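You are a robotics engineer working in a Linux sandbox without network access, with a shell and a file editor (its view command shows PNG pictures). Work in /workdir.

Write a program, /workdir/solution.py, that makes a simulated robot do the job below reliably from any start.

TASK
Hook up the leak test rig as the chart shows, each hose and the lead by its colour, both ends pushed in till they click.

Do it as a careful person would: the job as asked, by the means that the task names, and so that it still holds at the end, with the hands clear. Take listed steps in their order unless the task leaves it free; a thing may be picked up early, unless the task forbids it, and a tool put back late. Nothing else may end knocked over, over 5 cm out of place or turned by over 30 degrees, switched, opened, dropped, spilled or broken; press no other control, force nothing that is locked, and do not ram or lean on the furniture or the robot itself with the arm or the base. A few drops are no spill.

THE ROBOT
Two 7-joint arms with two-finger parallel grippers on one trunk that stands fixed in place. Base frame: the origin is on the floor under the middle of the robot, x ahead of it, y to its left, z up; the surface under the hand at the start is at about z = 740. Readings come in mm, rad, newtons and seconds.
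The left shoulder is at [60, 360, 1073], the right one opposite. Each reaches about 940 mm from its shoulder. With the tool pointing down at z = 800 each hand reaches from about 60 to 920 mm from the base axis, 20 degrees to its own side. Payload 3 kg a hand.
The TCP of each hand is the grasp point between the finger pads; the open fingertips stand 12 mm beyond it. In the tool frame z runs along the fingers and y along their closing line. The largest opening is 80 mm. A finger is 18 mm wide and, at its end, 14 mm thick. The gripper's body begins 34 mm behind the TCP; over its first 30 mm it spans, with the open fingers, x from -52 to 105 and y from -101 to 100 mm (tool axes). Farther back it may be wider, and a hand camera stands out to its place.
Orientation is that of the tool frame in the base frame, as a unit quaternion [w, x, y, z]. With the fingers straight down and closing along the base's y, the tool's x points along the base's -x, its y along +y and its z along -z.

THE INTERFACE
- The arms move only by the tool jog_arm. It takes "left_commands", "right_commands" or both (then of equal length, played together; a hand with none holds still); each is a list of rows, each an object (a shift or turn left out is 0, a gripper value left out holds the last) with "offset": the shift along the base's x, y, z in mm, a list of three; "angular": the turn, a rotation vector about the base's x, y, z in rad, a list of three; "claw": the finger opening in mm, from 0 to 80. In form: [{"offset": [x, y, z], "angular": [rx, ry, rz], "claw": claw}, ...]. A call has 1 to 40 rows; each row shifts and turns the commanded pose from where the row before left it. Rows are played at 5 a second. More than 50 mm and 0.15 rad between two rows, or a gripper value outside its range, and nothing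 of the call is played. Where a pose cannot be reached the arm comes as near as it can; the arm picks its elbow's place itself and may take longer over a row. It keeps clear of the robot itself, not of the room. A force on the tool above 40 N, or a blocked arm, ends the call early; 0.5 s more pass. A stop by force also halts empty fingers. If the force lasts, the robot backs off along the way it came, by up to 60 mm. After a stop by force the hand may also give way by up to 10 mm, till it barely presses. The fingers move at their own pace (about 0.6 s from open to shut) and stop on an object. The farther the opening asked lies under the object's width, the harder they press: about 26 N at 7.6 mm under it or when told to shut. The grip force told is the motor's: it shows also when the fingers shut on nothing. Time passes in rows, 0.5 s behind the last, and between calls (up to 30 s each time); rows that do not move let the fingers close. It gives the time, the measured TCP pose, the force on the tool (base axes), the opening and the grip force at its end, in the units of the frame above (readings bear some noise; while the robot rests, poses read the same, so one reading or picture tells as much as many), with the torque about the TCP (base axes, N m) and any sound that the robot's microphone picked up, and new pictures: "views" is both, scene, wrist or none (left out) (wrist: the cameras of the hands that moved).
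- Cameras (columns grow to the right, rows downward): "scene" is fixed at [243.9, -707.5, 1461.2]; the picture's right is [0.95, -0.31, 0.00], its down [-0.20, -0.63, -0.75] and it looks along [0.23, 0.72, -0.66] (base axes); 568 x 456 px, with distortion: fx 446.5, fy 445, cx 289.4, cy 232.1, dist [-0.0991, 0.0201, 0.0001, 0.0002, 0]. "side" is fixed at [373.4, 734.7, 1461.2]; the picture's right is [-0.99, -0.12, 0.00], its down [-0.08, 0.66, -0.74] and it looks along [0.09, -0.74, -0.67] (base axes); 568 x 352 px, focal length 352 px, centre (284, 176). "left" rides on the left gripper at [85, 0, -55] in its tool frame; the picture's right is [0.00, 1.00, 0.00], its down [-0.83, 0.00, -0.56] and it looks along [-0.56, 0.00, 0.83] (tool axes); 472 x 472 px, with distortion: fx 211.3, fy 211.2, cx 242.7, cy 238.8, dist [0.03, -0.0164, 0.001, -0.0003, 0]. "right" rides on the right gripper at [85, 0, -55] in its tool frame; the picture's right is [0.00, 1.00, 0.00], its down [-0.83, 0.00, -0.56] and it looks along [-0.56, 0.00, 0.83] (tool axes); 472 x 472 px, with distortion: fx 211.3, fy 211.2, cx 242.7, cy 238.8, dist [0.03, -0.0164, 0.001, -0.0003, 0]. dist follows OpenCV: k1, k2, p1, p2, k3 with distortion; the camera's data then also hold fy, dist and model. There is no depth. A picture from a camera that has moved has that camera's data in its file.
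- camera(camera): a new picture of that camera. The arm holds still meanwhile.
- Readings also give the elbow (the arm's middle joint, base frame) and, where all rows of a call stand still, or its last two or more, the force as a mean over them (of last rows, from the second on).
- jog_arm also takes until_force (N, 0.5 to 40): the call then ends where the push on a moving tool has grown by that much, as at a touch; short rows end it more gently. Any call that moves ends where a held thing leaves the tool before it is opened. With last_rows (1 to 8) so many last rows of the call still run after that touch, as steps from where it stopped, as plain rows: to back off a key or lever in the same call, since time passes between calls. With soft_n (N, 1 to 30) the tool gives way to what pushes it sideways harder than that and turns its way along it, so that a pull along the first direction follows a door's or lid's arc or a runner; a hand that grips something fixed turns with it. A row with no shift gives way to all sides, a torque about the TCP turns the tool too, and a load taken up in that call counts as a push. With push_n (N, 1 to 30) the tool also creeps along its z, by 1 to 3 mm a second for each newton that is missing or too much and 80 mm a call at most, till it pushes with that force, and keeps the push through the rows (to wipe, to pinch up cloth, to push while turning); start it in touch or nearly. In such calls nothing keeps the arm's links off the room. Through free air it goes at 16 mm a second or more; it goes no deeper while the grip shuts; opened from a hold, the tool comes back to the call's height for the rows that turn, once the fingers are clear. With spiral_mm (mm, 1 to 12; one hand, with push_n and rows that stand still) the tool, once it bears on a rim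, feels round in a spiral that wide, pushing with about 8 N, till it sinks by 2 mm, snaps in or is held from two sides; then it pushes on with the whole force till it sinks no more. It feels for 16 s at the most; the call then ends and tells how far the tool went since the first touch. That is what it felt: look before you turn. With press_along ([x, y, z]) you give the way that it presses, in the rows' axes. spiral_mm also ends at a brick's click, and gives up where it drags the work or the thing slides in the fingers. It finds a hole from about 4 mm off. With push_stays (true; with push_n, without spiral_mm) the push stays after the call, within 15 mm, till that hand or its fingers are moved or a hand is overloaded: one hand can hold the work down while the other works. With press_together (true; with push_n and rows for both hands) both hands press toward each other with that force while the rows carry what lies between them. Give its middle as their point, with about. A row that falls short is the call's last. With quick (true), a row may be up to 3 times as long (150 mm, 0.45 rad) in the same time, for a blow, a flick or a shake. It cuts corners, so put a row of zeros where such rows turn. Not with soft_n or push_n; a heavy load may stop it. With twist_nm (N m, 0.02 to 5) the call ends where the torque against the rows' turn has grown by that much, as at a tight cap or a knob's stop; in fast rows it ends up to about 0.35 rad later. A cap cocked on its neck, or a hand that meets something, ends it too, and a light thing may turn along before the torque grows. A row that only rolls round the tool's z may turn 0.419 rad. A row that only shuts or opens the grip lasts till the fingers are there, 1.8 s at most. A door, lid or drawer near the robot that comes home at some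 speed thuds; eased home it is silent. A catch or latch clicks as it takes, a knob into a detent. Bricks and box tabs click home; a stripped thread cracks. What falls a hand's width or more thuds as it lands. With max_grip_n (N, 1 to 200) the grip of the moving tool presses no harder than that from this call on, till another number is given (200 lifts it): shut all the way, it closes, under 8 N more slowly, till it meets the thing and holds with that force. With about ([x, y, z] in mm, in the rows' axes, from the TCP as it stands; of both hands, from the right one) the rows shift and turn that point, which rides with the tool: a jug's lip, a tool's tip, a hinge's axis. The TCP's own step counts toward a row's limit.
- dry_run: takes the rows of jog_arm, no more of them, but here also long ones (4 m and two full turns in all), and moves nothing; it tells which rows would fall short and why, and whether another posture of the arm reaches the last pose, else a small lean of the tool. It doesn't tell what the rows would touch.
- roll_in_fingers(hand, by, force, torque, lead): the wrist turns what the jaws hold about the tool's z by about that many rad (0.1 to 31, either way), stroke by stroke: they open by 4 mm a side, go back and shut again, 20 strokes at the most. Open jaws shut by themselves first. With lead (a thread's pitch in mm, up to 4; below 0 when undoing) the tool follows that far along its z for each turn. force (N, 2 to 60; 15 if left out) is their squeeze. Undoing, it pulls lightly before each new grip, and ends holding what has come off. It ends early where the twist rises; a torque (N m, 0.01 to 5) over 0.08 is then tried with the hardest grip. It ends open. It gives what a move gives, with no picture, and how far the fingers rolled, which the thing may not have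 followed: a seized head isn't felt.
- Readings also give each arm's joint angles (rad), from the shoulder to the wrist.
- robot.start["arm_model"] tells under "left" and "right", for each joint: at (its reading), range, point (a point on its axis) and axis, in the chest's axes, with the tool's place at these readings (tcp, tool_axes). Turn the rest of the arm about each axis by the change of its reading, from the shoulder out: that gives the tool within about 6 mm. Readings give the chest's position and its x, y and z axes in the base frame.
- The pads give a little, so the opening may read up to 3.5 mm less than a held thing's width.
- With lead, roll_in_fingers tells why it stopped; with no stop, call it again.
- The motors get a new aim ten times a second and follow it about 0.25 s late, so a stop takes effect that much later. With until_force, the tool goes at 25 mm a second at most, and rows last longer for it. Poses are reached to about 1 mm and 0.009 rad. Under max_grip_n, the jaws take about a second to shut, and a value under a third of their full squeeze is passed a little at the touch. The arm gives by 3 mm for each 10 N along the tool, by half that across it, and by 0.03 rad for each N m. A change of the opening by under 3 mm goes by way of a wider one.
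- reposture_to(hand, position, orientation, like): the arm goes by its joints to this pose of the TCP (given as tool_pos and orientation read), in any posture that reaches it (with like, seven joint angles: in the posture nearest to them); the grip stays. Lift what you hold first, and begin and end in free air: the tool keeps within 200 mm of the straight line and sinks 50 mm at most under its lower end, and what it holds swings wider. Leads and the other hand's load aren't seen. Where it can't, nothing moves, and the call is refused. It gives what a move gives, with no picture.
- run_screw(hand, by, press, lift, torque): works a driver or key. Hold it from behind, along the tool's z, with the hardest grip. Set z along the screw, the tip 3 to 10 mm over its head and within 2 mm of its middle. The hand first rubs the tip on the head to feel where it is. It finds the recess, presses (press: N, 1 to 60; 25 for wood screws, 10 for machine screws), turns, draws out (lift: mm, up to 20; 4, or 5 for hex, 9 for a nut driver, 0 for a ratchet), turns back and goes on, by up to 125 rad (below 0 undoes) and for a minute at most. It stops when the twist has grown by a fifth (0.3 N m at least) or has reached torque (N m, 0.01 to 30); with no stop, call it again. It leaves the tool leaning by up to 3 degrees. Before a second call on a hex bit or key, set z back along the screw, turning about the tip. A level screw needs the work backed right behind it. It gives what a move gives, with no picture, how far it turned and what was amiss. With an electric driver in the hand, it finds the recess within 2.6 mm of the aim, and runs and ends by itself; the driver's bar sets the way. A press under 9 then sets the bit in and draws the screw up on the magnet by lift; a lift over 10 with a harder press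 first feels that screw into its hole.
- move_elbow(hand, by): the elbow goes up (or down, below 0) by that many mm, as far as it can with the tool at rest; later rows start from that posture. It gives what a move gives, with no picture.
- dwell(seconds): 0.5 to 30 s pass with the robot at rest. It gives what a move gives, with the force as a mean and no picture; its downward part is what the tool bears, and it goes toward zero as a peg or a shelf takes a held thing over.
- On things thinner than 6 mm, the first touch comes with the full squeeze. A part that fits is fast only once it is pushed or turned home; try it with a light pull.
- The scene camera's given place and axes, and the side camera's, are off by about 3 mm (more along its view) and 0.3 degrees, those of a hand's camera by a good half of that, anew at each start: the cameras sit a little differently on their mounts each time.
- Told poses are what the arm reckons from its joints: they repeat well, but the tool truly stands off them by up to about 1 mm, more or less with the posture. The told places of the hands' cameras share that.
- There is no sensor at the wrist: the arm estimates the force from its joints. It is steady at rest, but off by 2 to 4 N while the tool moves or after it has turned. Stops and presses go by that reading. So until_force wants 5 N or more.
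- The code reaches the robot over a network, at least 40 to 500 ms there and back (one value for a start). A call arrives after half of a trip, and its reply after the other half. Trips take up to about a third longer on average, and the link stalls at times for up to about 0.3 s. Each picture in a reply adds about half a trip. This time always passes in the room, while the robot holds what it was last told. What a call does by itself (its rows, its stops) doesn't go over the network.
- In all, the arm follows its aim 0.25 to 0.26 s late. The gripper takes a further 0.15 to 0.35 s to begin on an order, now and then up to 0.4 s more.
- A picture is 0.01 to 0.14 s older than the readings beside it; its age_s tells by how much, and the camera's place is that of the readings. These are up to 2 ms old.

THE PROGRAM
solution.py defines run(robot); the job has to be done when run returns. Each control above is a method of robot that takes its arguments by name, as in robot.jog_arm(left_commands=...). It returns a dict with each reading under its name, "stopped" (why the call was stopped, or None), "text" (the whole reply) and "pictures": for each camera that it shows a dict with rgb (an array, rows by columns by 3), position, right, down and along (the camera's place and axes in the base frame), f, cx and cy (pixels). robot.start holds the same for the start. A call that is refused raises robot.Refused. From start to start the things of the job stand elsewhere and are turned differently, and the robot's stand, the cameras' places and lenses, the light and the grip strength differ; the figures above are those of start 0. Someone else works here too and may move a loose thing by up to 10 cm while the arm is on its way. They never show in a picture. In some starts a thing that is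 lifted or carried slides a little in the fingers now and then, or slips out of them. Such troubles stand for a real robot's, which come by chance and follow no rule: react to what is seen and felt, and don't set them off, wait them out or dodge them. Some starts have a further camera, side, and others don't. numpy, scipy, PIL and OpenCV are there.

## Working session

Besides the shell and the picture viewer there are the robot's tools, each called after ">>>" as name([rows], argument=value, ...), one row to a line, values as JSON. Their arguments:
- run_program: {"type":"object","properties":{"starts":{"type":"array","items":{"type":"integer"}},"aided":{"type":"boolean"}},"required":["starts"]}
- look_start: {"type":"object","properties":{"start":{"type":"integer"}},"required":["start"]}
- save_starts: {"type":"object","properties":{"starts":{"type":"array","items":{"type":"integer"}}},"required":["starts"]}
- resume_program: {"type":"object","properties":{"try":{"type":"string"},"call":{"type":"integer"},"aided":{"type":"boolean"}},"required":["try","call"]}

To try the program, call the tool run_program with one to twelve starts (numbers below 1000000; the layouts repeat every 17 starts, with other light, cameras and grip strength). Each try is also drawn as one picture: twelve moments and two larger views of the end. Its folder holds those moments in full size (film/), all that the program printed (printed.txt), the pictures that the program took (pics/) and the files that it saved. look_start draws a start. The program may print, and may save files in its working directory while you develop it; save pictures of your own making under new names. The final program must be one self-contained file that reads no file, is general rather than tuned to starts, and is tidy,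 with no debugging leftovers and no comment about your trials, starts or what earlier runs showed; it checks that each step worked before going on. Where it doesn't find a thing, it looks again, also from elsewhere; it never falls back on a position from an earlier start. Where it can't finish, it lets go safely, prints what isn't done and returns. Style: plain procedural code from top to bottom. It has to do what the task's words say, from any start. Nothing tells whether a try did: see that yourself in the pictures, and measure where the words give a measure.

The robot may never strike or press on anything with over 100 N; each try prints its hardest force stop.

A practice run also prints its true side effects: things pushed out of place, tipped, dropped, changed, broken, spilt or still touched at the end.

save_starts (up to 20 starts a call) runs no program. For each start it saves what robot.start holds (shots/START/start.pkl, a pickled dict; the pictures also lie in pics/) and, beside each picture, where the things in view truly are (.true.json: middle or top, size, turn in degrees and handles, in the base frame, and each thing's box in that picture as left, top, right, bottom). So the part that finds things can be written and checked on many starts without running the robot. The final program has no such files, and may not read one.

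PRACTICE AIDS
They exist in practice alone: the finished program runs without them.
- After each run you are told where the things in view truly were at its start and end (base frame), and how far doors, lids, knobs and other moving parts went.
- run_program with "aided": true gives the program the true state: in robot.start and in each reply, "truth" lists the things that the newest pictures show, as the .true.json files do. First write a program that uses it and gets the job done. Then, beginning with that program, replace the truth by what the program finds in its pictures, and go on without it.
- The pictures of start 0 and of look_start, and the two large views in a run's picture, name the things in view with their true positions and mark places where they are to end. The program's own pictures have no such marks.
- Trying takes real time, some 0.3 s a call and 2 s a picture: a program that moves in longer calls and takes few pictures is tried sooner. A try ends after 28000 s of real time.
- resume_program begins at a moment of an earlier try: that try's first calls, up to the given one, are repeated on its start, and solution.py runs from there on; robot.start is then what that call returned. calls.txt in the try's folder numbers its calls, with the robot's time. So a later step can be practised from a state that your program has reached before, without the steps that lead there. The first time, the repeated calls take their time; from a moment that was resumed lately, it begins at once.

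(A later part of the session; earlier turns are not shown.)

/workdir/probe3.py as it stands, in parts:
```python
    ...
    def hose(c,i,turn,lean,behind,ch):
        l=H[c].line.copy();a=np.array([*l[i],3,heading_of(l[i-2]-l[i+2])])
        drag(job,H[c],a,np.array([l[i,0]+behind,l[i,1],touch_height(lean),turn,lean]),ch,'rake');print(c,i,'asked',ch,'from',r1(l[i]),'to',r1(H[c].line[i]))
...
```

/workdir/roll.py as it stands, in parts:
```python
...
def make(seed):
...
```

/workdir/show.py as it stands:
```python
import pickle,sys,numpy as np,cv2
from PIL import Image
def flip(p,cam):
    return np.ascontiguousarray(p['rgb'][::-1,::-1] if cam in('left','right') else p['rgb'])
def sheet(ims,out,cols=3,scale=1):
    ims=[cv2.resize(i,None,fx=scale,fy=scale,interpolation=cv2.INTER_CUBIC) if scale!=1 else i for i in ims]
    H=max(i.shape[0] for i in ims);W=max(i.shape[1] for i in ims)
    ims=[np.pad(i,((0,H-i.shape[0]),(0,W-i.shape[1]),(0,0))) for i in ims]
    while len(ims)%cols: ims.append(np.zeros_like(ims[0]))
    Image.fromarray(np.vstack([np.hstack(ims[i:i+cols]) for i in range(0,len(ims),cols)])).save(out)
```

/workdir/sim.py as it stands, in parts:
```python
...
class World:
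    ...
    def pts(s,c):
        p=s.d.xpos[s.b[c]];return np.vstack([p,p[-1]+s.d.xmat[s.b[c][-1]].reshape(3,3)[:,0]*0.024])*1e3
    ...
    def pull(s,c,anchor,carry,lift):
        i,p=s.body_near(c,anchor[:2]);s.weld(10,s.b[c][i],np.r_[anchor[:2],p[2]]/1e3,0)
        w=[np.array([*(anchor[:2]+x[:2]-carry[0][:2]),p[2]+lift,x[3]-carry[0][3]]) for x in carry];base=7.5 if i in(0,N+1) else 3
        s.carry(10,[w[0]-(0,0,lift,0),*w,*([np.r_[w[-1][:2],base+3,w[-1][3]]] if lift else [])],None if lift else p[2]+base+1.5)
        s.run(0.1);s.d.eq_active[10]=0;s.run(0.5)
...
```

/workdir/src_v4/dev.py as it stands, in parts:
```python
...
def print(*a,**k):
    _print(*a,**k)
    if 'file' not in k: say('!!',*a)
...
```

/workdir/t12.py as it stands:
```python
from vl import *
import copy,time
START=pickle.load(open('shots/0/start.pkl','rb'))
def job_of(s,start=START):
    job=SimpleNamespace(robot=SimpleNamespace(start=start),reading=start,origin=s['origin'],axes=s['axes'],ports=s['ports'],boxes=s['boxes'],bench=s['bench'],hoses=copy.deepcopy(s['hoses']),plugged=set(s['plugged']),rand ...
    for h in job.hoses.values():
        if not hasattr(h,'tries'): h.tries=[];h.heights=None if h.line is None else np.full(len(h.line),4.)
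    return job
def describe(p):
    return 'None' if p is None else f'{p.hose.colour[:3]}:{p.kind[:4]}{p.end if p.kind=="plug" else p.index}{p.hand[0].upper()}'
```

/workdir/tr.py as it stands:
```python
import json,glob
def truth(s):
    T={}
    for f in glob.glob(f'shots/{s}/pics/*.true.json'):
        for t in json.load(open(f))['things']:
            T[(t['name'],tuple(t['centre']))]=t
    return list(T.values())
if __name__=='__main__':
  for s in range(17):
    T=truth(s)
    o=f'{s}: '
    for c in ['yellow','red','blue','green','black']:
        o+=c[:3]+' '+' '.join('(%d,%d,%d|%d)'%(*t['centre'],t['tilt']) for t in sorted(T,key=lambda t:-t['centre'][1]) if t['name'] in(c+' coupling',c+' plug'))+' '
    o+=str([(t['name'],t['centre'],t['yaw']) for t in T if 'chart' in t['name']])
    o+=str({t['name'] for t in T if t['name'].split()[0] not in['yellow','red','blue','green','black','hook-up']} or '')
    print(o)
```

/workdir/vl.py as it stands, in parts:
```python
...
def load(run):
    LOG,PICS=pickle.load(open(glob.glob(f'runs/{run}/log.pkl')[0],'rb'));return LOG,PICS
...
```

```bash
cd /workdir; cat src/p6*.py src/dev.py; cat ed.py lib.py
```

```text
# ---------------------------------------------------------------- handling

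def fit_hose(picture, colour, near):
    """The hose's best pose beside a pose (x, y, z, heading), and its score."""
    shifts = grid(np.arange(-10, 10.1, 0.5), np.arange(-15, 16, 5)).reshape(-1, 2)
    poses = near + np.column_stack([shifts[:, :1] * unit(near[3] + 90), 0 * shifts[:, 0], shifts[:, 1]])
    patch = grid(np.linspace(-12, 12, 9), (-1.5, 0, 1.5, -7, 7)).reshape(-1, 2)
    weights = np.where(np.abs(patch[:, 1]) < 2, 1 / 27, -0.3 / 18)
    score = tints_at(picture, beside(poses, patch), COLOURS.index(colour)) @ weights - 0.01 * np.abs(shifts[:, 0])
    return np.average(poses, 0, np.exp((score - score.max()) / 0.02)), score.max()


def aim_closely(job, plan):
    """Look at the place from just above it, and give the pose in which to take hold."""
    picture = find_tints(take_picture(job, plan.hand), 85)
    if plan.at_end:
        seen, score = fit_coupling(picture, plan.hose.colour, plan.anchor, 10, 10)
    else:
        seen, score = fit_hose(picture, plan.hose.colour, plan.anchor)
    if score < (SURE if plan.at_end else 0.4):
        raise Trouble(f"the {plan.hose.colour} hose is not where it was seen")
    pose = plan.pose + np.array([*(seen - plan.anchor)[:2], 0, 0, 0])
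    turned = pose + (0, 0, 0, np.clip(wrap(seen[3] - plan.anchor[3]), -8, 8), 0)
    if plan.kind != "press" and hand_room(job, turned) > 6:
        return turned
    for back in range(5):
        if hand_room(job, pose - (back, 0, 0, 0, 0)) > 2.5:
            return pose - (back, 0, 0, 0, 0)
    raise Trouble("there is no room for the hand")


def feel_down(job, hand, pose):
    """Lower the fingertips till they touch; a touch above the bench is tried twice. Gives its height."""
    for _ in range(2):
        move(job, hand, at_height(pose, touch_height(pose[4]) - 5), step=2.5, until_force=6)
        height = where(job, hand)[2] - touch_height(pose[4])
        if height < 3.5:
            break
    return height


def holds_thing(job, plan):
    """Whether the fingers' gap fits what the plan takes hold of."""
    gap = job.reading[plan.hand + "_finger_gap"]
    return 11 < gap < 18 if plan.kind in ("plug", "grip") else gap < 7.5


def take_hold(job, plan):
    """Bring the hand down to a hose and take hold of it. Gives the pose in which it did."""
    hand, other = plan.hand, HANDS[plan.hand == "left"]
    top, *above, close, _ = plan.down
    poses = np.array([*plan.down, plan.pose, *plan.carry, *plan.up])
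    if (SIDE[other] * np.vstack([poses[:, :3], wrists_of(poses)])[:, 1]).max() > 140:
        take_posture(job, other, look_pose(other, 660 - SIDE[other] * job.origin[1]))
    job.failed[hand].append(plan.angles)
    take_posture(job, hand, top, plan.angles)
    check_reach(job, hand, [*above, close, plan.pose, *plan.carry])
    travel(job, hand, *above, close)
    job.failed[hand].pop()
    pose = aim_closely(job, plan)
    set_fingers(job, hand, plan.gap)
    travel(job, hand, at_height(pose, close[2]), *([at_height(pose, pose[2] + 28)] if close[2] < 100 else []), step=20)
    highest = 14 if plan.kind == "press" else 8 if (plan.kind, pose[4]) == ("grip", 0) else 3.5
    if feel_down(job, hand, pose) > highest:
        raise Trouble("the fingers do not get down far enough")
    pose[2] = where(job, hand)[2] + (-2 if plan.kind == "press" else max(plan.anchor[2] - 12, 1))
    move(job, hand, pose)
    if plan.kind != "press":
        set_fingers(job, hand, 0)
    if not holds_thing(job, plan):
        raise Trouble(f"the fingers did not get the {plan.hose.colour} hose alone")
    return pose


def pull(job, plan):
    """Move a hose as planned and lay it down."""
    plan.hose.pulls.append(plan.index)
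    pose = take_hold(job, plan)
    if plan.kind == "press":
        travel(job, plan.hand, *(at_height(way, pose[2]) for way in plan.carry[1:]), step=10, until_force=20)
    else:
        travel(job, plan.hand, *(at_height(way, pose[2] + LIFT) for way in (pose, *plan.carry[1:])), step=22, turn=6)
        if move(job, plan.hand, at_height(plan.carry[-1], pose[2] + 1.5), step=3, until_force=7):
            move(job, plan.hand, where(job, plan.hand) + (0, 0, 2, 0, 0))
        set_fingers(job, plan.hand, plan.gap + 4)
    travel(job, plan.hand, *plan.up)


def look_at_grip(job, plan, pose):
    """Before a port, see how the coupling sits in the fingers. Gives the hand's pose with the coupling home."""
    picture = find_tints(take_picture(job, plan.hand), 101)
    held, score = fit_coupling(picture, plan.hose.colour, np.array([pose[0] + GRIP_BACK, pose[1], PORT_HEIGHT, 0]), 10, 0)
    ahead = held[0] - pose[0]
    if score < SURE or not holds_thing(job, plan) or not 1 < ahead < 18:
        raise Trouble(f"the {plan.hose.colour} coupling does not sit right in the fingers")
    return np.array([-BODY / 2 - ahead, *pose[1:]])


def push_home(job, plan, home):
    """Push the held coupling into its port: straight, else feeling for the hole, else rocking it."""
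    hand, inward = plan.hand, job.axes[:, 0].tolist()
    pin = np.array([PIN[plan.hose.colour], 0, 0, 0, 0])
    for rise in (0, -3, 3):
        aim = home + (0, 0, rise, 0, 0)
        travel(job, hand, aim - pin - (8, 0, 0, 0, 0), step=10)
        job.heard = ""
        move(job, hand, aim + (8, 0, 0, 0, 0), step=2, until_force=16)
        if "snap" not in job.heard:
            jog(job, hand, [{"offset": [0, 0, 0]}] * 5, push_n=16, spiral_mm=6, press_along=inward)
        for rock in (0.015, -0.015, -0.015, 0.015):
            if "snap" in job.heard or where(job, hand)[0] < home[0] - pin[0] + 2 or not holds_thing(job, plan):
                break
            jog(job, hand, [{"angular": (rock * job.axes[:, 1]).tolist()}] * 5, push_n=14, press_along=inward,
                about=(job.axes @ (-home[0], 0, PORT_HEIGHT - home[2])).tolist())
        if "snap" in job.heard and where(job, hand)[0] > home[0] - 8:
            jog(job, hand, [{"offset": [0, 0, 0]}] * 5, push_n=12, press_along=inward)
            return
        if not holds_thing(job, plan):
            break
        move(job, hand, where(job, hand) - pin - (6, 0, 0, 0, 0), step=5)
    raise Trouble(f"the {plan.hose.colour} coupling did not click home")


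def plug(job, plan):
    """Take a coupling and push it into its port till it clicks."""
    grasp = take_hold(job, plan)
    before = at_height(plan.carry[-1], grasp[2] + PORT_HEIGHT - RADIUS)
    travel(job, plan.hand, *plan.carry[:-1], before, step=22, turn=6)
    push_home(job, plan, look_at_grip(job, plan, before))
    job.plugged.add(plan.hose.ports[plan.end])
    set_fingers(job, plan.hand, 28)
    job.aim[plan.hand] = measured_pose(job, plan.hand)
    travel(job, plan.hand, *plan.up, step=25)


def let_go(job, hand):
    """After trouble: lay down on the bench whatever a hand may hold, and raise the hand."""
    job.aim[hand] = measured_pose(job, hand)
    pose = where(job, hand)
    if pose[2] > HIGH - 50:
        return
    if job.reading[hand + "_finger_gap"] < 24 and job.reading[hand + "_finger_force"] > 5:
        if pose[2] > 38:
            move(job, hand, np.array([min(pose[0], -170), *pose[1:]]), step=12)
            feel_down(job, hand, where(job, hand))
        move(job, hand, where(job, hand) + (0, 0, 3, 0, 0))
        set_fingers(job, hand, job.reading[hand + "_finger_gap"] + 16)
    pose = where(job, hand)
    back = pose - (12, 0, 0, 0, 0) if hand_room(job, pose) < 8 else pose
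    way = best_ways_up(job, hand, np.array([job.reading[hand + "_joint angles"]]), pose)[0][0]
    move(job, hand, back + (0, 0, 12, 0, 0), *([at_height(back, HIGH)] if way is None else way), step=25)


# ---------------------------------------------------------------- the job

def hook_up(job):
    """Look, plan and act till every port is plugged, or nothing more can be done."""
    find_rig(job)
    go_to_look(job, "right")
    read_chart(job)
    hand, idle = "left", 0
    for _ in range(70):
        idle += 1
        try:
            survey(job, hand)
            if len(job.plugged) == PORTS:
                return
            plan = next_plan(job)
            if plan:
                hand, idle = plan.hand, 0
                plan.hose.tries.append((plan.kind, plan.anchor))
                (plug if plan.kind == "plug" else pull)(job, plan)
        except (Trouble, job.robot.Refused) as trouble:
            print("Looking again:", trouble)
            for either in HANDS:
                let_go(job, either)
        if idle > 3:
            return
        if idle:
            for hose in job.hoses.values():
                hose.tries.clear()


def run(robot):
    job = SimpleNamespace(robot=robot, reading=robot.start, origin=np.array([0, 0, BENCH_HEIGHT]), axes=np.eye(3),
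                          ports=np.zeros((0, 3)), boxes=[], bench=None, hoses={}, plugged=set(), heard="",
                          mounts={hand: np.zeros((2, 3)) for hand in HANDS}, failed={hand: [] for hand in HANDS},
                          spots={}, options={}, random=np.random.default_rng(0))
    job.aim = {hand: measured_pose(job, hand) for hand in HANDS}
    try:
        hook_up(job)
    except (Trouble, robot.Refused) as trouble:
        print("Stopped:", trouble)
        for hand in HANDS:
            let_go(job, hand)
    missing = [f"the {hose.colour} hose's {('inner', 'outer')[end]} end"
               for hose in job.hoses.values() for end in (0, 1) if hose.ports[end] not in job.plugged]
    if missing or not job.hoses:
        print("Not plugged in:", ", ".join(missing) or "all hoses")
    else:
        print("All ten ends have clicked home as the chart shows.")


# ======== dev hooks
import pickle,copy,time
SEQ=1
LOG=[];TXT=open('log.txt','w');LIMIT=%LIMIT%
def say(*a):
    print(*a,file=TXT);TXT.flush()
def r1(x): return np.round(np.asarray(x,float),1).tolist()
def hook(name,after):
    f=globals()[name]
    def g(*a,**k):
        r=f(*a,**k);after(r,*a,**k);return r
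    globals()[name]=g
PICS=[]
def keep(p,job,hand):
    q=copy.copy(p);q.rgb=cv2.imencode('.png',p.rgb.astype(np.uint8))[1];PICS.append(q)
hook('take_picture',keep)
def state(job):
    return dict(hoses=copy.deepcopy(job.hoses),plugged=set(job.plugged),origin=job.origin,axes=job.axes,ports=job.ports,boxes=job.boxes,bench=job.bench,t=job.reading['t'],npic=len(PICS))
def planned(p,job):
    LOG.append(dict(state(job),plan=copy.deepcopy(p)))
    pickle.dump((LOG,PICS),open('log.pkl','wb'))
    say('#%d t=%.0f'%(len(LOG)-1,job.reading['t']),None if p is None else f'{p.hose.colour} {p.kind}{p.end if p.kind=="plug" else p.index} {p.hand} {np.round(p.pose).astype(int).tolist()} -> {np.round(p.carry[-1]).astype(int).tolist()} cpu={time.process_time():.0f} merit={p.merit:.2f}')
    if len(LOG)>LIMIT: raise Trouble('limit')
hook('next_plan',planned)
hook('aim_closely',lambda r,job,p:say('  aim',r1(r-p.pose)))
hook('feel_down',lambda r,job,h,p:say('  touch',r1(r),r1(job.reading[h+'_force'])))
hook('take_hold',lambda r,job,p:say('  gap',job.reading[p.hand+'_finger_gap']))
hook('look_at_grip',lambda r,job,p,b:say('  home',r1(r),'from',r1(b)))
hook('push_home',lambda r,job,p,h:say('  seated',r1(where(job,p.hand)-h),r1(job.reading[p.hand+'_force'])))
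hook('fit_coupling',lambda r,pic,c,near,reach,swing:(reach==10 or reach==14 and r[1]<0.7) and say('  fit',c,reach,r1(r[0]-near),round(r[1],2)))
hook('fit_hose',lambda r,pic,c,near:say('  fithose',c,r1(r[0]-near),round(r[1],2)))
def jogged(r,job,hand,rows,**o):
    if 'push_n' in o or (r and 'until_force' not in o) or o.get('until_force',0)>10 or 'limit' in (r or '') or job.reading.get('heard'):
        say('  jog',{k:v for k,v in o.items() if k in('until_force','spiral_mm','push_n')},'at',r1(where(job,hand)),'F',r1(job.reading[hand+'_force']),job.reading.get('heard'),('LIMIT40 ' if 'limit' in (r or '') else '')+(r or '')[:20])
hook('jog',jogged)
hook('measure_ports',lambda r,job,P,ports:say('mounts',{h:(r1(m[0]),r1(m[1]*57.3)) for h,m in job.mounts.items()},'ports',r1(r[:,:2]),r1((r-ports)[:,:2].mean(0))))
hook('find_hose',lambda r,job,h,*a:r or say('  unseen',h.colour))
hook('sweep_room',lambda r,job,h,a,b:len(r)==1 and r[0]<0 and say('  sweep',r1(r)))
_print=print
def print(*a,**k):
    _print(*a,**k)
    if 'file' not in k: say('!!',*a)
_hook_up=hook_up
def hook_up(job):
    try: _hook_up(job)
    finally:
        LOG.append(dict(state(job),plan=None));pickle.dump((LOG,PICS),open('log.pkl','wb'))
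        print('steps',len(LOG)-1,'origin',r1(job.origin),[r1((job.origin+job.axes@p)[1]) for p in job.ports])
import glob
def sub(f,a,b):
    s=open(f).read();assert s.count(a)==1,(f,a,s.count(a));open(f,'w').write(s.replace(a,b))
def cut(f,a,b,new):
    s=open(f).read();i=s.index(a);j=s.index(b,i+1) if b else len(s);open(f,'w').write(s[:i]+new+s[j:])
p1,p2,p3,p4,p5,p6=sorted(glob.glob('src/p[0-9]*.py'))
# dev: load the program parts into one namespace
import glob,pickle,sys
src=''.join(open(f).read() for f in sorted(glob.glob('/workdir/'+__import__('os').environ.get('SRC','src' if __import__('os').environ.get('TAG')!='i' else 'src_t1')+'/p[0-9]*.py')))
exec(compile(src,'prog','exec'),globals())
import os;SEQ=int(os.environ.get('SEQ',1))
from show import sheet
from tr import truth
from PIL import Image
```

```bash
cd /workdir; ls runs | tail -15; grep -h -A1 LIMIT40 runs/022_*/log.txt | head -60; grep -h "touch" runs/022_*/log.txt | awk '{print $2}' | sort -n | uniq -c | awk '{printf "%s:%s ",$2,$1}'; echo; grep -B8 -A3 "fell short" runs/022_*/log.txt | cut -c1-220
```

```text
019_start64
020_start74
021_start74
022_start81
022_start82
022_start85
022_start86
022_start87
022_start89
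022_start90
022_start91
022_start92
022_start93
022_start94
022_start96
  jog {'until_force': 6} at [-104.9, 414.7, 12.4, 74.3, 0.0] F [-0.2, 0.2, 0.9] None LIMIT40 stopped in row 27 (l
  touch 0.4 [-0.2, 0.2, 0.9]
--
  jog {'until_force': 6} at [-190.0, -324.1, 12.4, -87.6, -0.4] F [-0.6, 0.1, -0.9] None LIMIT40 stopped in row 14 (r
  touch 0.4 [-0.6, 0.1, -0.9]
--
  jog {'until_force': 6} at [-221.6, -363.2, 14.8, -88.1, 34.7] F [0.4, -1.4, 0.2] None LIMIT40 stopped in row 14 (r
  touch -0.2 [0.4, -1.4, 0.2]
--
  jog {'until_force': 6} at [-201.4, -57.3, 12.2, 105.6, -0.2] F [-0.8, -1.3, -2.0] None LIMIT40 stopped in row 14 (l
  touch 0.2 [-0.8, -1.3, -2.0]
--
  jog {'until_force': 20} at [-117.1, -293.8, 15.1, -179.9, -28.8] F [0.8, 0.6, 1.0] None LIMIT40 stopped in row 32 (r
!! Looking again: the right hand did not get where it should (stopped in row 32 (right hand): the force on the tool passed its limit at 40 N (the readings are from after the stop); the commanded pose is now the measured one)
--
  jog {'until_force': 6} at [-227.7, -417.4, 15.5, -91.7, 35.0] F [0.3, 0.9, 1.2] None LIMIT40 stopped in row 13 (r
  touch 0.5 [0.3, 0.9, 1.2]
--
  jog {'until_force': 6} at [-151.6, 112.9, 12.6, -87.5, 0.2] F [2.5, -1.0, 1.8] None LIMIT40 stopped in row 13 (r
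  touch 0.6 [2.5, -1.0, 1.8]
--
  jog {'until_force': 6} at [-158.3, -303.6, 12.5, -85.2, 0.2] F [0.3, 1.0, 0.9] None LIMIT40 stopped in row 14 (r
  touch 0.5 [0.3, 1.0, 0.9]
--
  jog {'until_force': 6} at [-205.7, 289.4, 12.5, 101.1, -0.3] F [-0.8, -0.2, 0.1] None LIMIT40 stopped in row 13 (l
  touch 0.5 [-0.8, -0.2, 0.1]
--
  jog {'until_force': 6} at [-91.3, -272.1, 12.3, -163.6, 0.1] F [1.1, 1.7, -0.8] None LIMIT40 stopped in row 27 (r
  touch 0.3 [1.1, 1.7, -0.8]
--
  jog {'until_force': 6} at [-145.8, -425.1, 15.0, -78.8, 34.8] F [0.2, -1.6, -0.5] None LIMIT40 stopped in row 14 (r
  touch 0.0 [0.2, -1.6, -0.5]
--
  jog {'until_force': 6} at [-134.5, 66.4, 12.2, 83.8, 0.0] F [0.2, -1.0, 1.3] None LIMIT40 stopped in row 14 (l
  touch 0.2 [0.2, -1.0, 1.3]
--
  jog {'until_force': 6} at [-84.3, -435.3, 15.5, -63.3, 35.1] F [-1.3, 0.4, 0.1] None LIMIT40 stopped in row 26 (r
  touch 0.5 [-1.3, 0.4, 0.1]
--
  jog {'until_force': 6} at [-155.9, -380.2, 15.4, -80.4, 35.0] F [-2.0, -1.5, 0.8] None LIMIT40 stopped in row 13 (r
  touch 0.4 [-2.0, -1.5, 0.8]
-0.6:1 -0.5:1 -0.3:1 -0.2:7 -0.1:12 0.0:31 0.1:18 0.2:36 0.3:49 0.4:31 0.5:20 0.6:15 0.7:8 0.8:6 0.9:6 1.0:3 1.1:1 1.2:3 1.3:1 1.6:2 1.8:2 2.1:1 2.5:2 2.9:1 3.0:1 3.1:1 3.4:1 3.7:3 3.8:1 3.9:1 4.0:1 4.1:1 4.2:2 4.3:1 4.4:1 4.6:1 4.7:1 4.8:2 4.9:4 5.0:4 5.1:4 5.2:1 5.4:2 5.6:1 5.7:1 7.2:1 7.9:1 
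runs/022_start89/log.txt-  aim [-1.9, 1.6, 0.0, -0.0, 0.0]
runs/022_start89/log.txt-  touch 0.3 [-0.3, -0.9, 0.9]
runs/022_start89/log.txt-  gap 14.0
runs/022_start89/log.txt-  fit yellow 10 [0.8, 0.7, -0.0, -0.3] 0.78
runs/022_start89/log.txt-  home [-21.8, 41.3, 58.8, 0.0, 35.0] from [-52.0, 41.3, 58.8, 0.0, 35.0]
runs/022_start89/log.txt-  jog {'until_force': 16} at [-23.8, 42.0, 58.8, -0.3, 34.8] F [1.1, -2.5, -0.1] snap stopped in row 16 (r
runs/022_start89/log.txt-  jog {'push_n': 12} at [-23.8, 42.0, 58.7, -0.2, 34.9] F [-11.4, -6.6, 2.8] None 
runs/022_start89/log.txt-  seated [-2.0, 0.7, -0.1, -0.2, -0.1] [-11.4, -6.6, 2.8]
runs/022_start89/log.txt:!! Looking again: the right hand did not get where it should (it fell short)
runs/022_start89/log.txt-#18 t=835 yellow plug1 left [-225, 407, 15, 92, 39] -> [-52, 313, 58, 0, 39] cpu=103 merit=-0.15
runs/022_start89/log.txt-  sweep [-36.7]
runs/022_start89/log.txt-  fit yellow 10 [-1.7, -1.7, -0.0, -0.4] 1.25
--
runs/022_start91/log.txt-  aim [0.0, 0.5, 0.0, -0.3, 0.0]
runs/022_start91/log.txt-  touch 0.4 [-0.4, 0.7, 0.7]
runs/022_start91/log.txt-  gap 14.4
runs/022_start91/log.txt-  fit yellow 10 [-0.8, 1.4, -0.0, -1.9] 0.83
runs/022_start91/log.txt-  home [-20.2, 40.8, 58.9, 0.0, 35.0] from [-52.0, 40.8, 58.9, 0.0, 35.0]
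runs/022_start91/log.txt-  jog {'until_force': 16} at [-20.8, 41.7, 58.9, 0.2, 34.7] F [1.2, 2.4, 0.1] snap stopped in row 16 (r
runs/022_start91/log.txt-  jog {'push_n': 12} at [-20.7, 41.7, 59.1, 0.3, 34.4] F [-11.5, -0.8, 2.4] None 
runs/022_start91/log.txt-  seated [-0.5, 0.9, 0.2, 0.3, -0.6] [-11.5, -0.8, 2.4]
runs/022_start91/log.txt:!! Looking again: the right hand did not get where it should (it fell short)
runs/022_start91/log.txt-#14 t=711 yellow plug1 left [-206, 408, 15, 87, 39] -> [-52, 313, 58, 0, 39] cpu=71 merit=-0.16
runs/022_start91/log.txt-  sweep [-40.9]
runs/022_start91/log.txt-  fit yellow 10 [-0.2, -0.8, -0.0, 0.1] 1.3
--
runs/022_start91/log.txt-  aim [0.1, 0.9, 0.0, 0.0, 0.0]
runs/022_start91/log.txt-  touch 0.1 [0.5, 0.8, 1.4]
runs/022_start91/log.txt-  gap 14.4
runs/022_start91/log.txt-  fit red 10 [-0.3, -1.6, -0.0, 1.9] 0.89
runs/022_start91/log.txt-  home [-20.7, -313.3, 58.6, 0.0, 35.0] from [-52.0, -313.3, 58.6, 0.0, 35.0]
runs/022_start91/log.txt-  jog {'until_force': 16} at [-19.9, -313.2, 58.9, 0.2, 34.4] F [-14.3, 0.2, 4.8] snap 
runs/022_start91/log.txt-  jog {'push_n': 12} at [-19.9, -313.2, 58.9, 0.2, 34.6] F [-12.1, -0.1, 4.2] None 
runs/022_start91/log.txt-  seated [0.8, 0.2, 0.3, 0.2, -0.4] [-12.1, -0.1, 4.2]
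runs/022_start91/log.txt:!! Looking again: the right hand did not get where it should (it fell short)
runs/022_start91/log.txt-!! steps 17 origin [509.0, 36.7, 740.0] [350.0, 234.1, 125.2, 77.5, 29.2, -18.4, -66.9, -173.3, -225.1, -276.7]
runs/022_start91/log.txt-!! All ten ends have clicked home as the chart shows.
--
runs/022_start96/log.txt-  aim [-0.9, -1.4, 0.0, 0.2, 0.0]
runs/022_start96/log.txt-  touch -0.2 [-0.1, 0.5, 0.9]
runs/022_start96/log.txt-  gap 14.2
runs/022_start96/log.txt-  fit black 10 [-1.9, 2.5, -0.0, -0.7] 0.78
runs/022_start96/log.txt-  home [-19.1, -102.5, 58.3, 0.0, 35.0] from [-52.0, -102.5, 58.3, 0.0, 35.0]
runs/022_start96/log.txt-  jog {'until_force': 16} at [-22.3, -103.4, 58.7, -0.2, 34.4] F [0.5, -2.2, -1.1] snap stopped in row 14 (l
runs/022_start96/log.txt-  jog {'push_n': 12} at [-22.3, -103.5, 58.6, -0.2, 34.7] F [-11.2, -0.4, 1.4] None 
runs/022_start96/log.txt-  seated [-3.2, -1.0, 0.3, -0.2, -0.3] [-11.2, -0.4, 1.4]
runs/022_start96/log.txt:!! Looking again: the left hand did not get where it should (it fell short)
runs/022_start96/log.txt-#27 t=1152 black plug1 right [-84, -437, 15, -63, 35] -> [-52, -209, 58, 0, 35] cpu=186 merit=0.01
runs/022_start96/log.txt-  fit black 10 [-0.3, 1.3, 0.0, 0.4] 1.28
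runs/022_start96/log.txt-  aim [-0.3, 1.3, 0.0, 0.4, 0.0]
```

```bash
cd /workdir; ls runs/022_start91; tail -22 runs/022_start91/calls.txt | cut -c1-260; python - <<'E'
from lib import *
for run,steps in (('022_start91',(13,16)),('022_start89',(17,)),('022_start96',(26,))):
    LOG,PICS=pickle.load(open(f'runs/{run}/log.pkl','rb'))
    for s in steps:
        p=LOG[s]['plan']; print(run,s,p.hand,LOG[s]['origin'].round(),'up',np.round(p.up).tolist(),'angles',p.angles.round(2))
E
```

```text
calls.txt
film
film.png
log.pkl
log.txt
pics
printed.txt
solution.py
376 807.1 s reposture_to
377 807.3 s dry_run
378 809.3 s jog_arm
379 809.5 s camera
380 811.4 s jog_arm
381 812.9 s jog_arm
382 816.3 s jog_arm
383 817.2 s jog_arm
384 818.5 s jog_arm
385 823.6 s jog_arm
386 823.7 s camera
387 824.8 s jog_arm
388 828.7 s jog_arm
389 830.4 s jog_arm
390 832.1 s jog_arm
391 834.8 s jog_arm
392 839.1 s reposture_to
393 840.8 s jog_arm
394 841.0 s camera
395 843.7 s reposture_to
396 843.9 s camera
397 844.2 s camera
022_start91 13 right [509.  37. 740.] up [[-31.0, 41.0, 108.0, 0.0, 35.0], [-70.0, 41.0, 230.0, 0.0, 9.0]] angles [ 0.01  0.45  1.01  1.95 -0.49  1.14 -0.16]
022_start91 16 right [509.  37. 740.] up [[-31.0, -313.0, 108.0, 0.0, 35.0], [-25.0, -313.0, 215.0, 0.0, 50.0], [-25.0, -313.0, 250.0, 0.0, 50.0]] angles [ 1.99  0.62 -1.81  2.52 -2.86 -0.46  0.77]
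022_start89 17 right [510.  86. 740.] up [[-31.0, 41.0, 108.0, 0.0, 35.0], [-70.0, 41.0, 230.0, 0.0, 9.0]] angles [-0.04  0.66  1.2   1.89 -0.84  1.19 -0.87]
022_start96 26 left [ 510. -113.  740.] up [[-31.0, -103.0, 108.0, 0.0, 35.0], [-70.0, -103.0, 230.0, 0.0, 9.0]] angles [ 0.18  0.35  0.81  1.98 -0.38  1.08 -0.34]
```

```bash
cd /workdir; cat v/r_b.txt | cut -c1-150; pgrep -fa roll.py | head; grep -h '!! Look' runs/022_*/log.txt runs/018_*/log.txt | cut -c1-110 | sed 's/row [0-9]*/row N/; s/left\|right/H/g; s/yellow\|red\|blue\|green\|black/C/' | sort | uniq -c | sort -rn; cat roll.py; cat go.sh
```

```text
119: plugged 10 steps 19 cpu 62 edge 47 o=[509, -13]  blu.grip49 gre.pinc44 yel.grip49 red.pres45 bla.pres45 red.grip0 bla.pinc10 bla.plug0 bla.pres35
120: plugged 10 steps 25 cpu 76 edge 49 o=[509, -13]  yel.grip49 red.pinc41 red.grip0 gre.pres4 blu.grip49 blu.pinc25 blu.pinc10 blu.grip49 bla.pres41
121: plugged 10 steps 31 cpu 97 edge 45 o=[609, -63]  yel.grip49 red.grip49 red.pinc16 red.grip0 bla.pres41 bla.grip49 blu.grip49 blu.pres15 blu.grip4
122: plugged 10 steps 36 cpu 138 edge 27 o=[559, 37]  bla.grip49 yel.pinc44 gre.grip49 blu.grip49 blu.grip49 blu.pinc16 blu.grip49 blu.pinc23 blu.pinc
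124: plugged 10 steps 22 cpu 65 edge 15 o=[659, 87]  blu.grip49 gre.grip49 red.pres41 bla.grip49 bla.pres13 bla.pinc21 yel.grip0 yel.pres41 bla.plug0 
123: plugged 10 steps 33 cpu 148 edge 1 o=[559, 87]  gre.grip49 blu.grip49 blu.pinc17 yel.pinc43 yel.pres8 red.pinc17 bla.grip49 bla.grip49 bla.pinc41
125: plugged 10 steps 18 cpu 38 edge 35 o=[659, -63]  red.pres45 gre.grip49 blu.grip49 yel.grip49 bla.pres41 bla.plug0 bla.plug1 blu.plug0 blu.plug1 g
126: plugged 10 steps 17 cpu 44 edge 29 o=[509, -113]  yel.grip49 blu.grip49 gre.grip49 red.pres41 bla.pres26 bla.pres41 bla.plug0 bla.plug1 blu.grip0
127: plugged 10 steps 27 cpu 104 edge 28 o=[659, -13]  blu.grip49 red.grip49 bla.grip49 red.pinc35 gre.pres41 red.pinc4 gre.pinc4 yel.pres42 red.pinc4
128: plugged 10 steps 28 cpu 97 edge 45 o=[659, -13]  blu.grip49 bla.grip49 red.pres45 yel.grip49 yel.pinc15 red.grip0 red.grip49 gre.pres35 red.pres8
129: plugged 10 steps 23 cpu 65 edge 33 o=[709, 37]  red.grip49 gre.grip49 blu.pinc36 gre.pinc36 blu.grip49 blu.pinc21 yel.grip49 bla.grip49 bla.grip0
130: plugged 10 steps 25 cpu 104 edge 25 o=[559, -113]  yel.grip49 red.grip49 red.pinc41 blu.grip0 blu.pinc41 gre.grip49 gre.pinc16 gre.pinc8 gre.grip
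131: plugged 10 steps 28 cpu 96 edge 18 o=[709, -113]  blu.grip49 gre.grip49 bla.grip49 bla.pinc41 bla.grip49 bla.pinc21 bla.pinc11 bla.grip49 bla.pin
132: plugged 10 steps 29 cpu 139 edge 20 o=[509, -63]  gre.grip49 red.pinc41 red.grip0 bla.grip49 red.grip0 red.grip49 yel.pres41 bla.grip0 yel.pinc41
133: plugged 10 steps 28 cpu 102 edge 43 o=[609, -13]  red.pinc45 red.grip49 red.pres14 red.grip0 blu.grip0 gre.grip0 gre.grip49 yel.grip0 bla.pres41 
134: plugged 8 steps 23 cpu 71 edge -999 o=[559, -13]  bla.grip49 red.grip49 gre.pres41 blu.pres36 gre.grip49 gre.grip49 blu.grip49 yel.pres31 yel.pin
     26 !! Looking again: the C hose is not where it was seen
      4 !! Looking again: the H hand did not get where it should (it fell short)
      4 !! Looking again: limit
      3 !! Looking again: the H hand did not get where it should (stopped in row N (H hand): the force on the to
      2 !! Looking again: the fingers do not get down far enough
      2 !! Looking again: the H hand did not get where it should (stopped in row N (H hand): the force on the 
      2 !! Looking again: the H hand did not get where it should (stopped in row N (H hand): the force on the
      2 !! Looking again: it found no way there; nothing moved
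      1 !! Looking again: the H hand did not get where it should (stopped in row N (H hand): the force on the t
      1 !! Looking again: the H arm did not take its posture (stopped (H hand): the force on the tool passed its
      1 !! Looking again: the C coupling did not click home
# planner rollouts in my toy model: python roll.py seeds...  (seed<17: as logged layouts if known, else random)
from t12 import *
import sim,os
SRC={}
for s in (51,52,53,54,55,57,58,59,60,61,62): SRC[s]=pickle.load(open(f'v/init{s}.pkl','rb')) if os.path.exists(f'v/init{s}.pkl') else None
for s in SRC:
    if SRC[s] is None:
        LOG,PICS=load(f'015_start{s}');st=LOG[0];job=job_of(st);note_layers(job,[find_tints(pic(PICS,st['npic']+o),51) for o in(-3,-2,-1)]);st=dict(st,hoses=job.hoses,plan=None);pickle.dump(st,open(f'v/init{s}.pkl','wb'));SRC[s]=st
def make(seed):
    r=np.random.default_rng(seed)
    st=SRC[seed if seed in SRC else r.choice(list(SRC))];job=job_of(st);job.random=np.random.default_rng(seed)
    lines={c:h.line for c,h in job.hoses.items()};order=sorted(lines,key=lambda c:-len(job.hoses[c].under)-.1*sum(len(job.hoses[u].under) for u in job.hoses[c].under))
    if seed not in SRC:
        L=[]
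        for k in range(5):
            z=SRC[r.choice(list(SRC))];l=sorted(z['hoses'].values(),key=lambda h:h.line[:,0].mean())[k].line.copy()
            if r.random()<.5: l=l*(1,-1)
            L.append(l)
        order=list(r.permutation(sim.COL));lines=dict(zip(r.permutation(sim.COL),L))
        job.origin=np.array([r.choice([509,559,609,659,709]),r.choice([-113,-63,-13,37,87]),740.])
    return job,sim.World(lines,order,job.boxes,job.bench,mu=1,fl=3e-3,EI=1e-3,mc=.015,seed=seed)
def see(job,w):
    job.plugged=set(w.plugs);P={}
    for c,h in job.hoses.items():
        p=w.pts(c);E=[w.coupling(c,e) for e in(0,1)];pl={h.ports.index(k):e for k,(cc,e) in w.plugs.items() if cc==c}
        flip=(lambda k:pl[k]!=k)(next(iter(pl))) if pl else h.side*(p[0,1]-p[-1,1])>0
        if flip: p,E=p[::-1],E[::-1]
        h.ends=[None if e in pl or p[-e,2]<0 else E[e] for e in(0,1)];P[c]=p;q=p[p[:,2]>-2,:2]
        if len(q)<4: h.line=None;continue
        for e in(0,1):
            if p[-e,2]<-2:
                q=q if e else q[::-1];q=np.vstack([q,q[-1]+max(10,488-22*len(q))*unit(heading_of(q[-1]-q[-3]))]);q=q if e else q[::-1]
        h.line=resample(q);h.under=set();al=10*np.arange(len(h.line))
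        h.heights=np.clip(55-.22*np.min([al*0+999]+[w for e,w in enumerate((al,al[::-1])) if e in pl],0),4,50)
    for a,b in combinations(job.hoses,2):
        m,al=crossings(P[a][:,:2]@(1,1j),P[b][:,:2]@(1,1j));_,bl=crossings(P[b][:,:2]@(1,1j),P[a][:,:2]@(1,1j))
        for i,j in zip(*np.nonzero(m)):
            za,zb=P[a][i,2]+al[i,j]*(P[a][i+1,2]-P[a][i,2]),P[b][j,2]+bl[j,i]*(P[b][j+1,2]-P[b][j,2])
            job.hoses[a if za<zb else b].under.add(b if za<zb else a)
def state(job,p): return dict(hoses=copy.deepcopy(job.hoses),plugged=set(job.plugged),ports=job.ports,boxes=job.boxes,bench=job.bench,origin=job.origin,axes=job.axes,plan=copy.deepcopy(p))
def rollout(seed,N=50):
    job,w=make(seed);S=[];o='';cpu=0;edge=99;idle=0
    for n in range(N):
        see(job,w);edge=min(edge,*[edge_room(job,*h.line[[0,-1]].T).min() if h.line is not None else -999 for h in job.hoses.values()])
        t=time.process_time();p=next_plan(job) if len(job.plugged)<10 else None;cpu+=time.process_time()-t;S.append(state(job,p))
        if p is None:
            idle+=1
            if len(job.plugged)==10 or idle>2: break
            for h in job.hoses.values(): h.tries.clear()
            continue
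        o+=' '+describe(p).replace(':','.')[:-1];h=p.hose;h.tries.append((p.kind,p.anchor))
        if p.kind=='plug': w.plug(h.colour,p.anchor,p.carry,h.ports[p.end],job.ports[h.ports[p.end],1])
        else: h.pulls.append(p.index);w.pull(h.colour,p.anchor,p.carry,0 if p.kind=='press' else 32)
    pickle.dump(S,open(f'v/roll{seed}{os.environ.get("TAG","")}.pkl','wb'))
    return f'{seed}: plugged {len(job.plugged)} steps {n} cpu {cpu:.0f} edge {edge:.0f} o={job.origin[:2].round().astype(int).tolist()}',o
if __name__=='__main__':
    from multiprocessing import Pool
    with Pool(2) as P:
        for a,o in P.imap_unordered(rollout,[int(s) for s in sys.argv[1:] if s!='v']): print(a,o if 'v' in sys.argv else '',flush=True)
#!/bin/bash
# go.sh TAG SEQ seeds... : toy rollouts from a snapshot of src
t=$1;q=$2;shift 2;rm -rf snap_$t;cp -r src snap_$t
OMP_NUM_THREADS=1 SRC=snap_$t SEQ=$q TAG=$t python roll.py "$@" v > v/r_$t.txt 2>&1
```

```bash
cd /workdir; grep ^134 v/r_b.txt; cat vr.py; diff -r snap_b src | grep -v pyc | head -40
```

```text
134: plugged 8 steps 23 cpu 71 edge -999 o=[559, -13]  bla.grip49 red.grip49 gre.pres41 blu.pres36 gre.grip49 gre.grip49 blu.grip49 yel.pres31 yel.pinc41 yel.pinc4 bla.plug0 gre.pinc31 gre.grip49 bla.plug1 gre.grip0 blu.plug0 blu.plug1 gre.plug0 gre.plug1 yel.plug0 yel.plug1
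# python vr.py seed:a:b ...
from vl import *
ims=[]
for arg in sys.argv[1:]:
    s,a,b=arg.split(":");a,b=int(a),int(b);S=pickle.load(open(f'v/roll{s}.pkl','rb'))
    ims+=[drawl(x,f'{s}/{n}') for n,x in enumerate(S) if a<=n<=b]
sheet(ims,'v/a.png',4,.9)
diff -r snap_b/dev.py src/dev.py
4a5
> SEQ=1
34,35c35,36
<     if 'push_n' in o or (r and 'until_force' not in o) or o.get('until_force',0)>10 or job.reading.get('heard'):
<         say('  jog',{k:v for k,v in o.items() if k in('until_force','spiral_mm','push_n')},'at',r1(where(job,hand)),'F',r1(job.reading[hand+'_force']),job.reading.get('heard'),(r or '')[:90])
---
>     if 'push_n' in o or (r and 'until_force' not in o) or o.get('until_force',0)>10 or 'limit' in (r or '') or job.reading.get('heard'):
>         say('  jog',{k:v for k,v in o.items() if k in('until_force','spiral_mm','push_n')},'at',r1(where(job,hand)),'F',r1(job.reading[hand+'_force']),job.reading.get('heard'),('LIMIT40 ' if 'limit' in (r or '') else '')+(r or '')[:20])
38a40
> hook('sweep_room',lambda r,job,h,a,b:len(r)==1 and r[0]<0 and say('  sweep',r1(r)))
diff -r snap_b/p5_plan.py src/p5_plan.py
337,338c337,338
< def doubt_cost(hold, moves):
<     """A charge for how unsure the outcome of each move is: least if the hose trails, most if it is pushed ahead."""
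---
> def doubt_cost(job, hold, moves, stages):
>     """A charge for how unsure each move is, above all near the bench's edge. It is least if the hose just trails."""
342c342,343
<     return per_mm * np.hypot(moves[:, 0], moves[:, 1]) + 0.0015 * pushed + 0.1 * np.abs(moves[:, 2])
---
>     doubt = per_mm * np.hypot(moves[:, 0], moves[:, 1]) + 0.0015 * pushed + (0.15 if hold.at_end else 0.3) * np.abs(moves[:, 2])
>     return doubt + 2 * np.clip(25 + doubt - edge_room(job, stages.real, stages.imag)[4:].min((0, 2)), 0, 50)
355c356,357
<         gains = present - lying_cost(job, hose, stages[-1]) - snags - doubt_cost(hold, moves) - 2 * np.clip(5 - landing, 0, 15)
---
>         gains = present - (lying_cost(job, hose, stages[-1]) + snags + doubt_cost(job, hold, moves, stages)
>                            + 2 * np.clip(5 - landing, 0, 15))
```

```bash
cd /workdir; python vr.py 134b:0:7 
```

```text
(no output)
```

View /workdir/v/a.png

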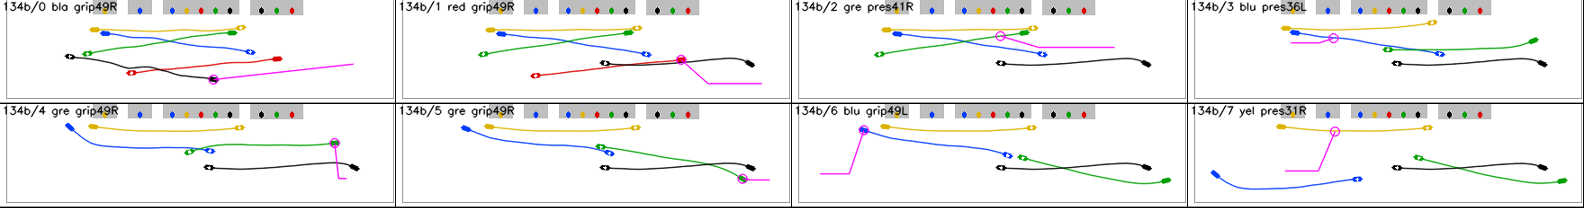

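```bash
cd /workdir; cat sim.py; cat > t38.py <<'E'
from roll import *
S=pickle.load(open('v/roll134b.pkl','rb'))
job,w=make(134)
for s in S[:2]:
    p=s['plan'];w.pull(p.hose.colour,p.anchor,p.carry,32);print(np.round(p.carry).tolist());print(w.pts('red')[::3].round().tolist())
E
OMP_NUM_THREADS=1 python t38.py
```

```text
# dev: my own toy model of five hoses on a bench (rig frame, mm outside, m inside), for testing the planner
import mujoco,numpy as np
from scipy.spatial.transform import Rotation as Rot
COL=("yellow","red","blue","green","black");N=20;L=0.022
def build(boxes,bench,EI=5e-4,mu=0.6,mc=0.010,black=0.33,seed=0,fl=0):
    r=np.random.default_rng(seed);s='';eq=''
    for c in COL:
        rad=0.0025 if c=='black' else 0.003;k=EI/L*(black if c=='black' else 1)
        def coup(sg,x0): return (f'<geom type="cylinder" size=".0075" fromto="{x0-.014} 0 0 {x0+.014} 0 0" mass="{mc}"/>'
            f'<geom type="capsule" size=".0032" fromto="{x0+sg*.014} 0 0 {x0+sg*.027} 0 0" mass="0.0005"/><geom type="capsule" size=".0038" fromto="{x0-sg*.014} 0 0 {x0-sg*.021} 0 0" mass="0.0005"/>')
        j=f'<joint type="ball" stiffness="{k}" damping="{k*0.05}" armature="1e-5" frictionloss="{fl}" solreffriction="0.006 1" solimpfriction="0.99 0.999 0.001"/>'
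        s+=f'<body name="{c}0"><freejoint/>'+coup(-1,0)
        for i in range(N): s+=f'<body name="{c}{i+1}" pos="{0.024 if i==0 else L} 0 0" euler="0 {r.normal()*1} {r.normal()*2}">{j}<geom type="capsule" size="{rad}" fromto="0 0 0 {L} 0 0" mass="{0.06*L}"/>'
        s+=f'<body name="{c}{N+1}" pos="{L} 0 0">{j}'+coup(1,0.024)+'</body>'*(N+2)
    for n in range(11): eq+=f'<weld name="w{n}" body1="m{n}" body2="red0" active="false" solref="0.01 1" solimp=".98 .999 .001" torquescale="0.2"/>'
    mo=''.join(f'<body name="m{n}" mocap="true"/>' for n in range(11))+'<body name="fin" mocap="true" pos="0 0 1"><geom type="box" size=".009 .014 .03" pos="0 0 .03" contype="2" conaffinity="0"/></body>'
    bx=''.join(f'<geom type="box" pos="{" ".join(map(str,(np.array(a)+b)/2000))}" size="{" ".join(map(str,(np.array(b)-a)/2000))}" contype="2" conaffinity="0"/>' for a,b in ([(a[0]+8,*a[1:]),b] for a,b in boxes[:6]))
    f,l,rr=bench.front/1e3,bench.left/1e3,bench.right/1e3
    xml=f'''<mujoco><option timestep="0.003" integrator="implicitfast" iterations="20" tolerance="1e-6" jacobian="sparse" solver="Newton"/><default><geom friction="{mu}" conaffinity="3" solref="0.008 1"/></default>
    <worldbody><geom type="box" pos="{(f+.4)/2} {(l+rr)/2} -.02" size="{(.4-f)/2} {(l-rr)/2} .02" contype="2" conaffinity="0"/><geom type="plane" pos="0 0 -.74" size="3 3 1" contype="2" conaffinity="0"/>{bx}{mo}{s}</worldbody><equality>{eq}</equality></mujoco>'''
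    return mujoco.MjModel.from_xml_string(xml)
def q(R): x,y,z,w=R.as_quat();return np.array([w,x,y,z])
def rq(a): return Rot.from_quat([*a[1:],a[0]])
def yaw(d): return Rot.from_euler('z',d,degrees=True)
class World:
    def __init__(s,lines,order,boxes,bench,**k):
        s.m=m=build(boxes,bench,**k);s.d=d=mujoco.MjData(m);s.b={c:[m.body(f'{c}{i}').id for i in range(N+2)] for c in COL};s.plugs={}
        for c in COL:
            p=lines[c]/1e3;a=np.r_[0,np.cumsum(np.linalg.norm(np.diff(p,axis=0),axis=1))];t=np.r_[0,0.024+L*np.arange(N+1),0.048+L*N];t=t/t[-1]*a[-1]
            z=np.interp(t,a,p[:,0])+1j*np.interp(t,a,p[:,1]);ang=np.degrees(np.angle(np.diff(z)))
            for i,b in enumerate(s.b[c]):
                adr=m.jnt_qposadr[m.body_jntadr[b]]
                if i==0: d.qpos[adr:adr+7]=[*p[0],0.008+0.011*order.index(c),*q(yaw(ang[0]))]
                else: d.qpos[adr:adr+4]=q(rq(m.body_quat[b]).inv()*yaw(ang[i]-ang[i-1]))
        k=m.jnt_stiffness.copy();m.jnt_stiffness[:]=0;s.run(0.25);m.jnt_stiffness[:]=k;s.run(0.2)
    def run(s,t): mujoco.mj_step(s.m,s.d,int(t/s.m.opt.timestep))
    def pts(s,c):
        p=s.d.xpos[s.b[c]];return np.vstack([p,p[-1]+s.d.xmat[s.b[c][-1]].reshape(3,3)[:,0]*0.024])*1e3
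    def coupling(s,c,e):
        ax=s.d.xmat[s.b[c][-e]].reshape(3,3)[:,0]*(2*e-1);return np.array([*s.pts(c)[-e][:2],8.5,np.degrees(np.arctan2(ax[1],ax[0]))])
    def weld(s,n,b,pos,head):
        m,d=s.m,s.d;d.mocap_pos[n]=pos;d.mocap_quat[n]=q(yaw(head));m.eq_obj2id[n]=b;R=yaw(head).inv()
        m.eq_data[n,:3]=0;m.eq_data[n,3:6]=R.apply(d.xpos[b]-pos);m.eq_data[n,6:10]=q(R*rq(d.xquat[b]));d.eq_active[n]=1
    def carry(s,n,ways,finger=None,v=0.25):
        m,d=s.m,s.d
        for a,b in zip(ways,ways[1:]):
            k=max(2,int(max(np.linalg.norm(b[:3]-a[:3])/1e3/v,abs(b[3]-a[3])/90)/0.009))
            for u in np.arange(1,k+1)/k:
                p=a+(b-a)*u;d.mocap_pos[n]=p[:3]/1e3;h=np.radians(p[3])/2;d.mocap_quat[n]=np.cos(h),0,0,np.sin(h)
                if finger is not None: d.mocap_pos[11]=*d.mocap_pos[n][:2],finger/1e3
                mujoco.mj_step(m,d,3)
                for port in list(s.plugs):
                    f=d.efc_force[(d.efc_type==0)&(d.efc_id==port)]
                    if len(f) and np.linalg.norm(f[:3])>12: d.eq_active[port]=0;del s.plugs[port]
        d.mocap_pos[11]=0,0,1
    def body_near(s,c,xy):
        p=s.pts(c);mid=np.vstack([p[0],(p[1:-2]+p[2:-1])/2,p[-1]]);i=np.linalg.norm(mid[:,:2]-xy,axis=1).argmin();return i,mid[i]
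    def pull(s,c,anchor,carry,lift):
        i,p=s.body_near(c,anchor[:2]);s.weld(10,s.b[c][i],np.r_[anchor[:2],p[2]]/1e3,0)
        w=[np.array([*(anchor[:2]+x[:2]-carry[0][:2]),p[2]+lift,x[3]-carry[0][3]]) for x in carry];base=7.5 if i in(0,N+1) else 3
        s.carry(10,[w[0]-(0,0,lift,0),*w,*([np.r_[w[-1][:2],base+3,w[-1][3]]] if lift else [])],None if lift else p[2]+base+1.5)
        s.run(0.1);s.d.eq_active[10]=0;s.run(0.5)
    def plug(s,c,anchor,carry,port,y):
        i,p=s.body_near(c,anchor[:2]);i=0 if i<N/2 else N+1;s.weld(port,s.b[c][i],p/1e3,anchor[3])
        w=[np.array([x[0]+7*np.cos(np.radians(x[3])),x[1]+7*np.sin(np.radians(x[3])),x[2]-7.5,x[3]]) for x in carry[:-1]]
        s.carry(port,[np.r_[p,anchor[3]],*w,np.array([-45,y,50,0]),np.array([-24,y,50,0])]);s.plugs[port]=c,int(i>0);s.run(0.4)
[[-219.0, -50.0, 44.0, -102.0, 0.0], [-202.0, -206.0, 44.0, -110.0, 0.0], [-167.0, -517.0, 44.0, -127.0, 0.0]]
[[-206.0, 195.0, 8.0], [-199.0, 128.0, 5.0], [-191.0, 62.0, 3.0], [-183.0, -3.0, 4.0], [-175.0, -69.0, 8.0], [-168.0, -134.0, 7.0], [-161.0, -200.0, 6.0], [-156.0, -266.0, 7.0]]
[[-153.0, -289.0, 44.0, -83.0, 0.0], [-232.0, -379.0, 44.0, -76.0, 0.0], [-232.0, -558.0, 44.0, -62.0, 0.0]]
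[[-247.0, -1057.0, -736.0], [-271.0, -994.0, -737.0], [-297.0, -934.0, -731.0], [-322.0, -873.0, -721.0], [-346.0, -813.0, -713.0], [-369.0, -751.0, -707.0], [-394.0, -690.0, -704.0], [-423.0, -631.0, -703.0]]
```

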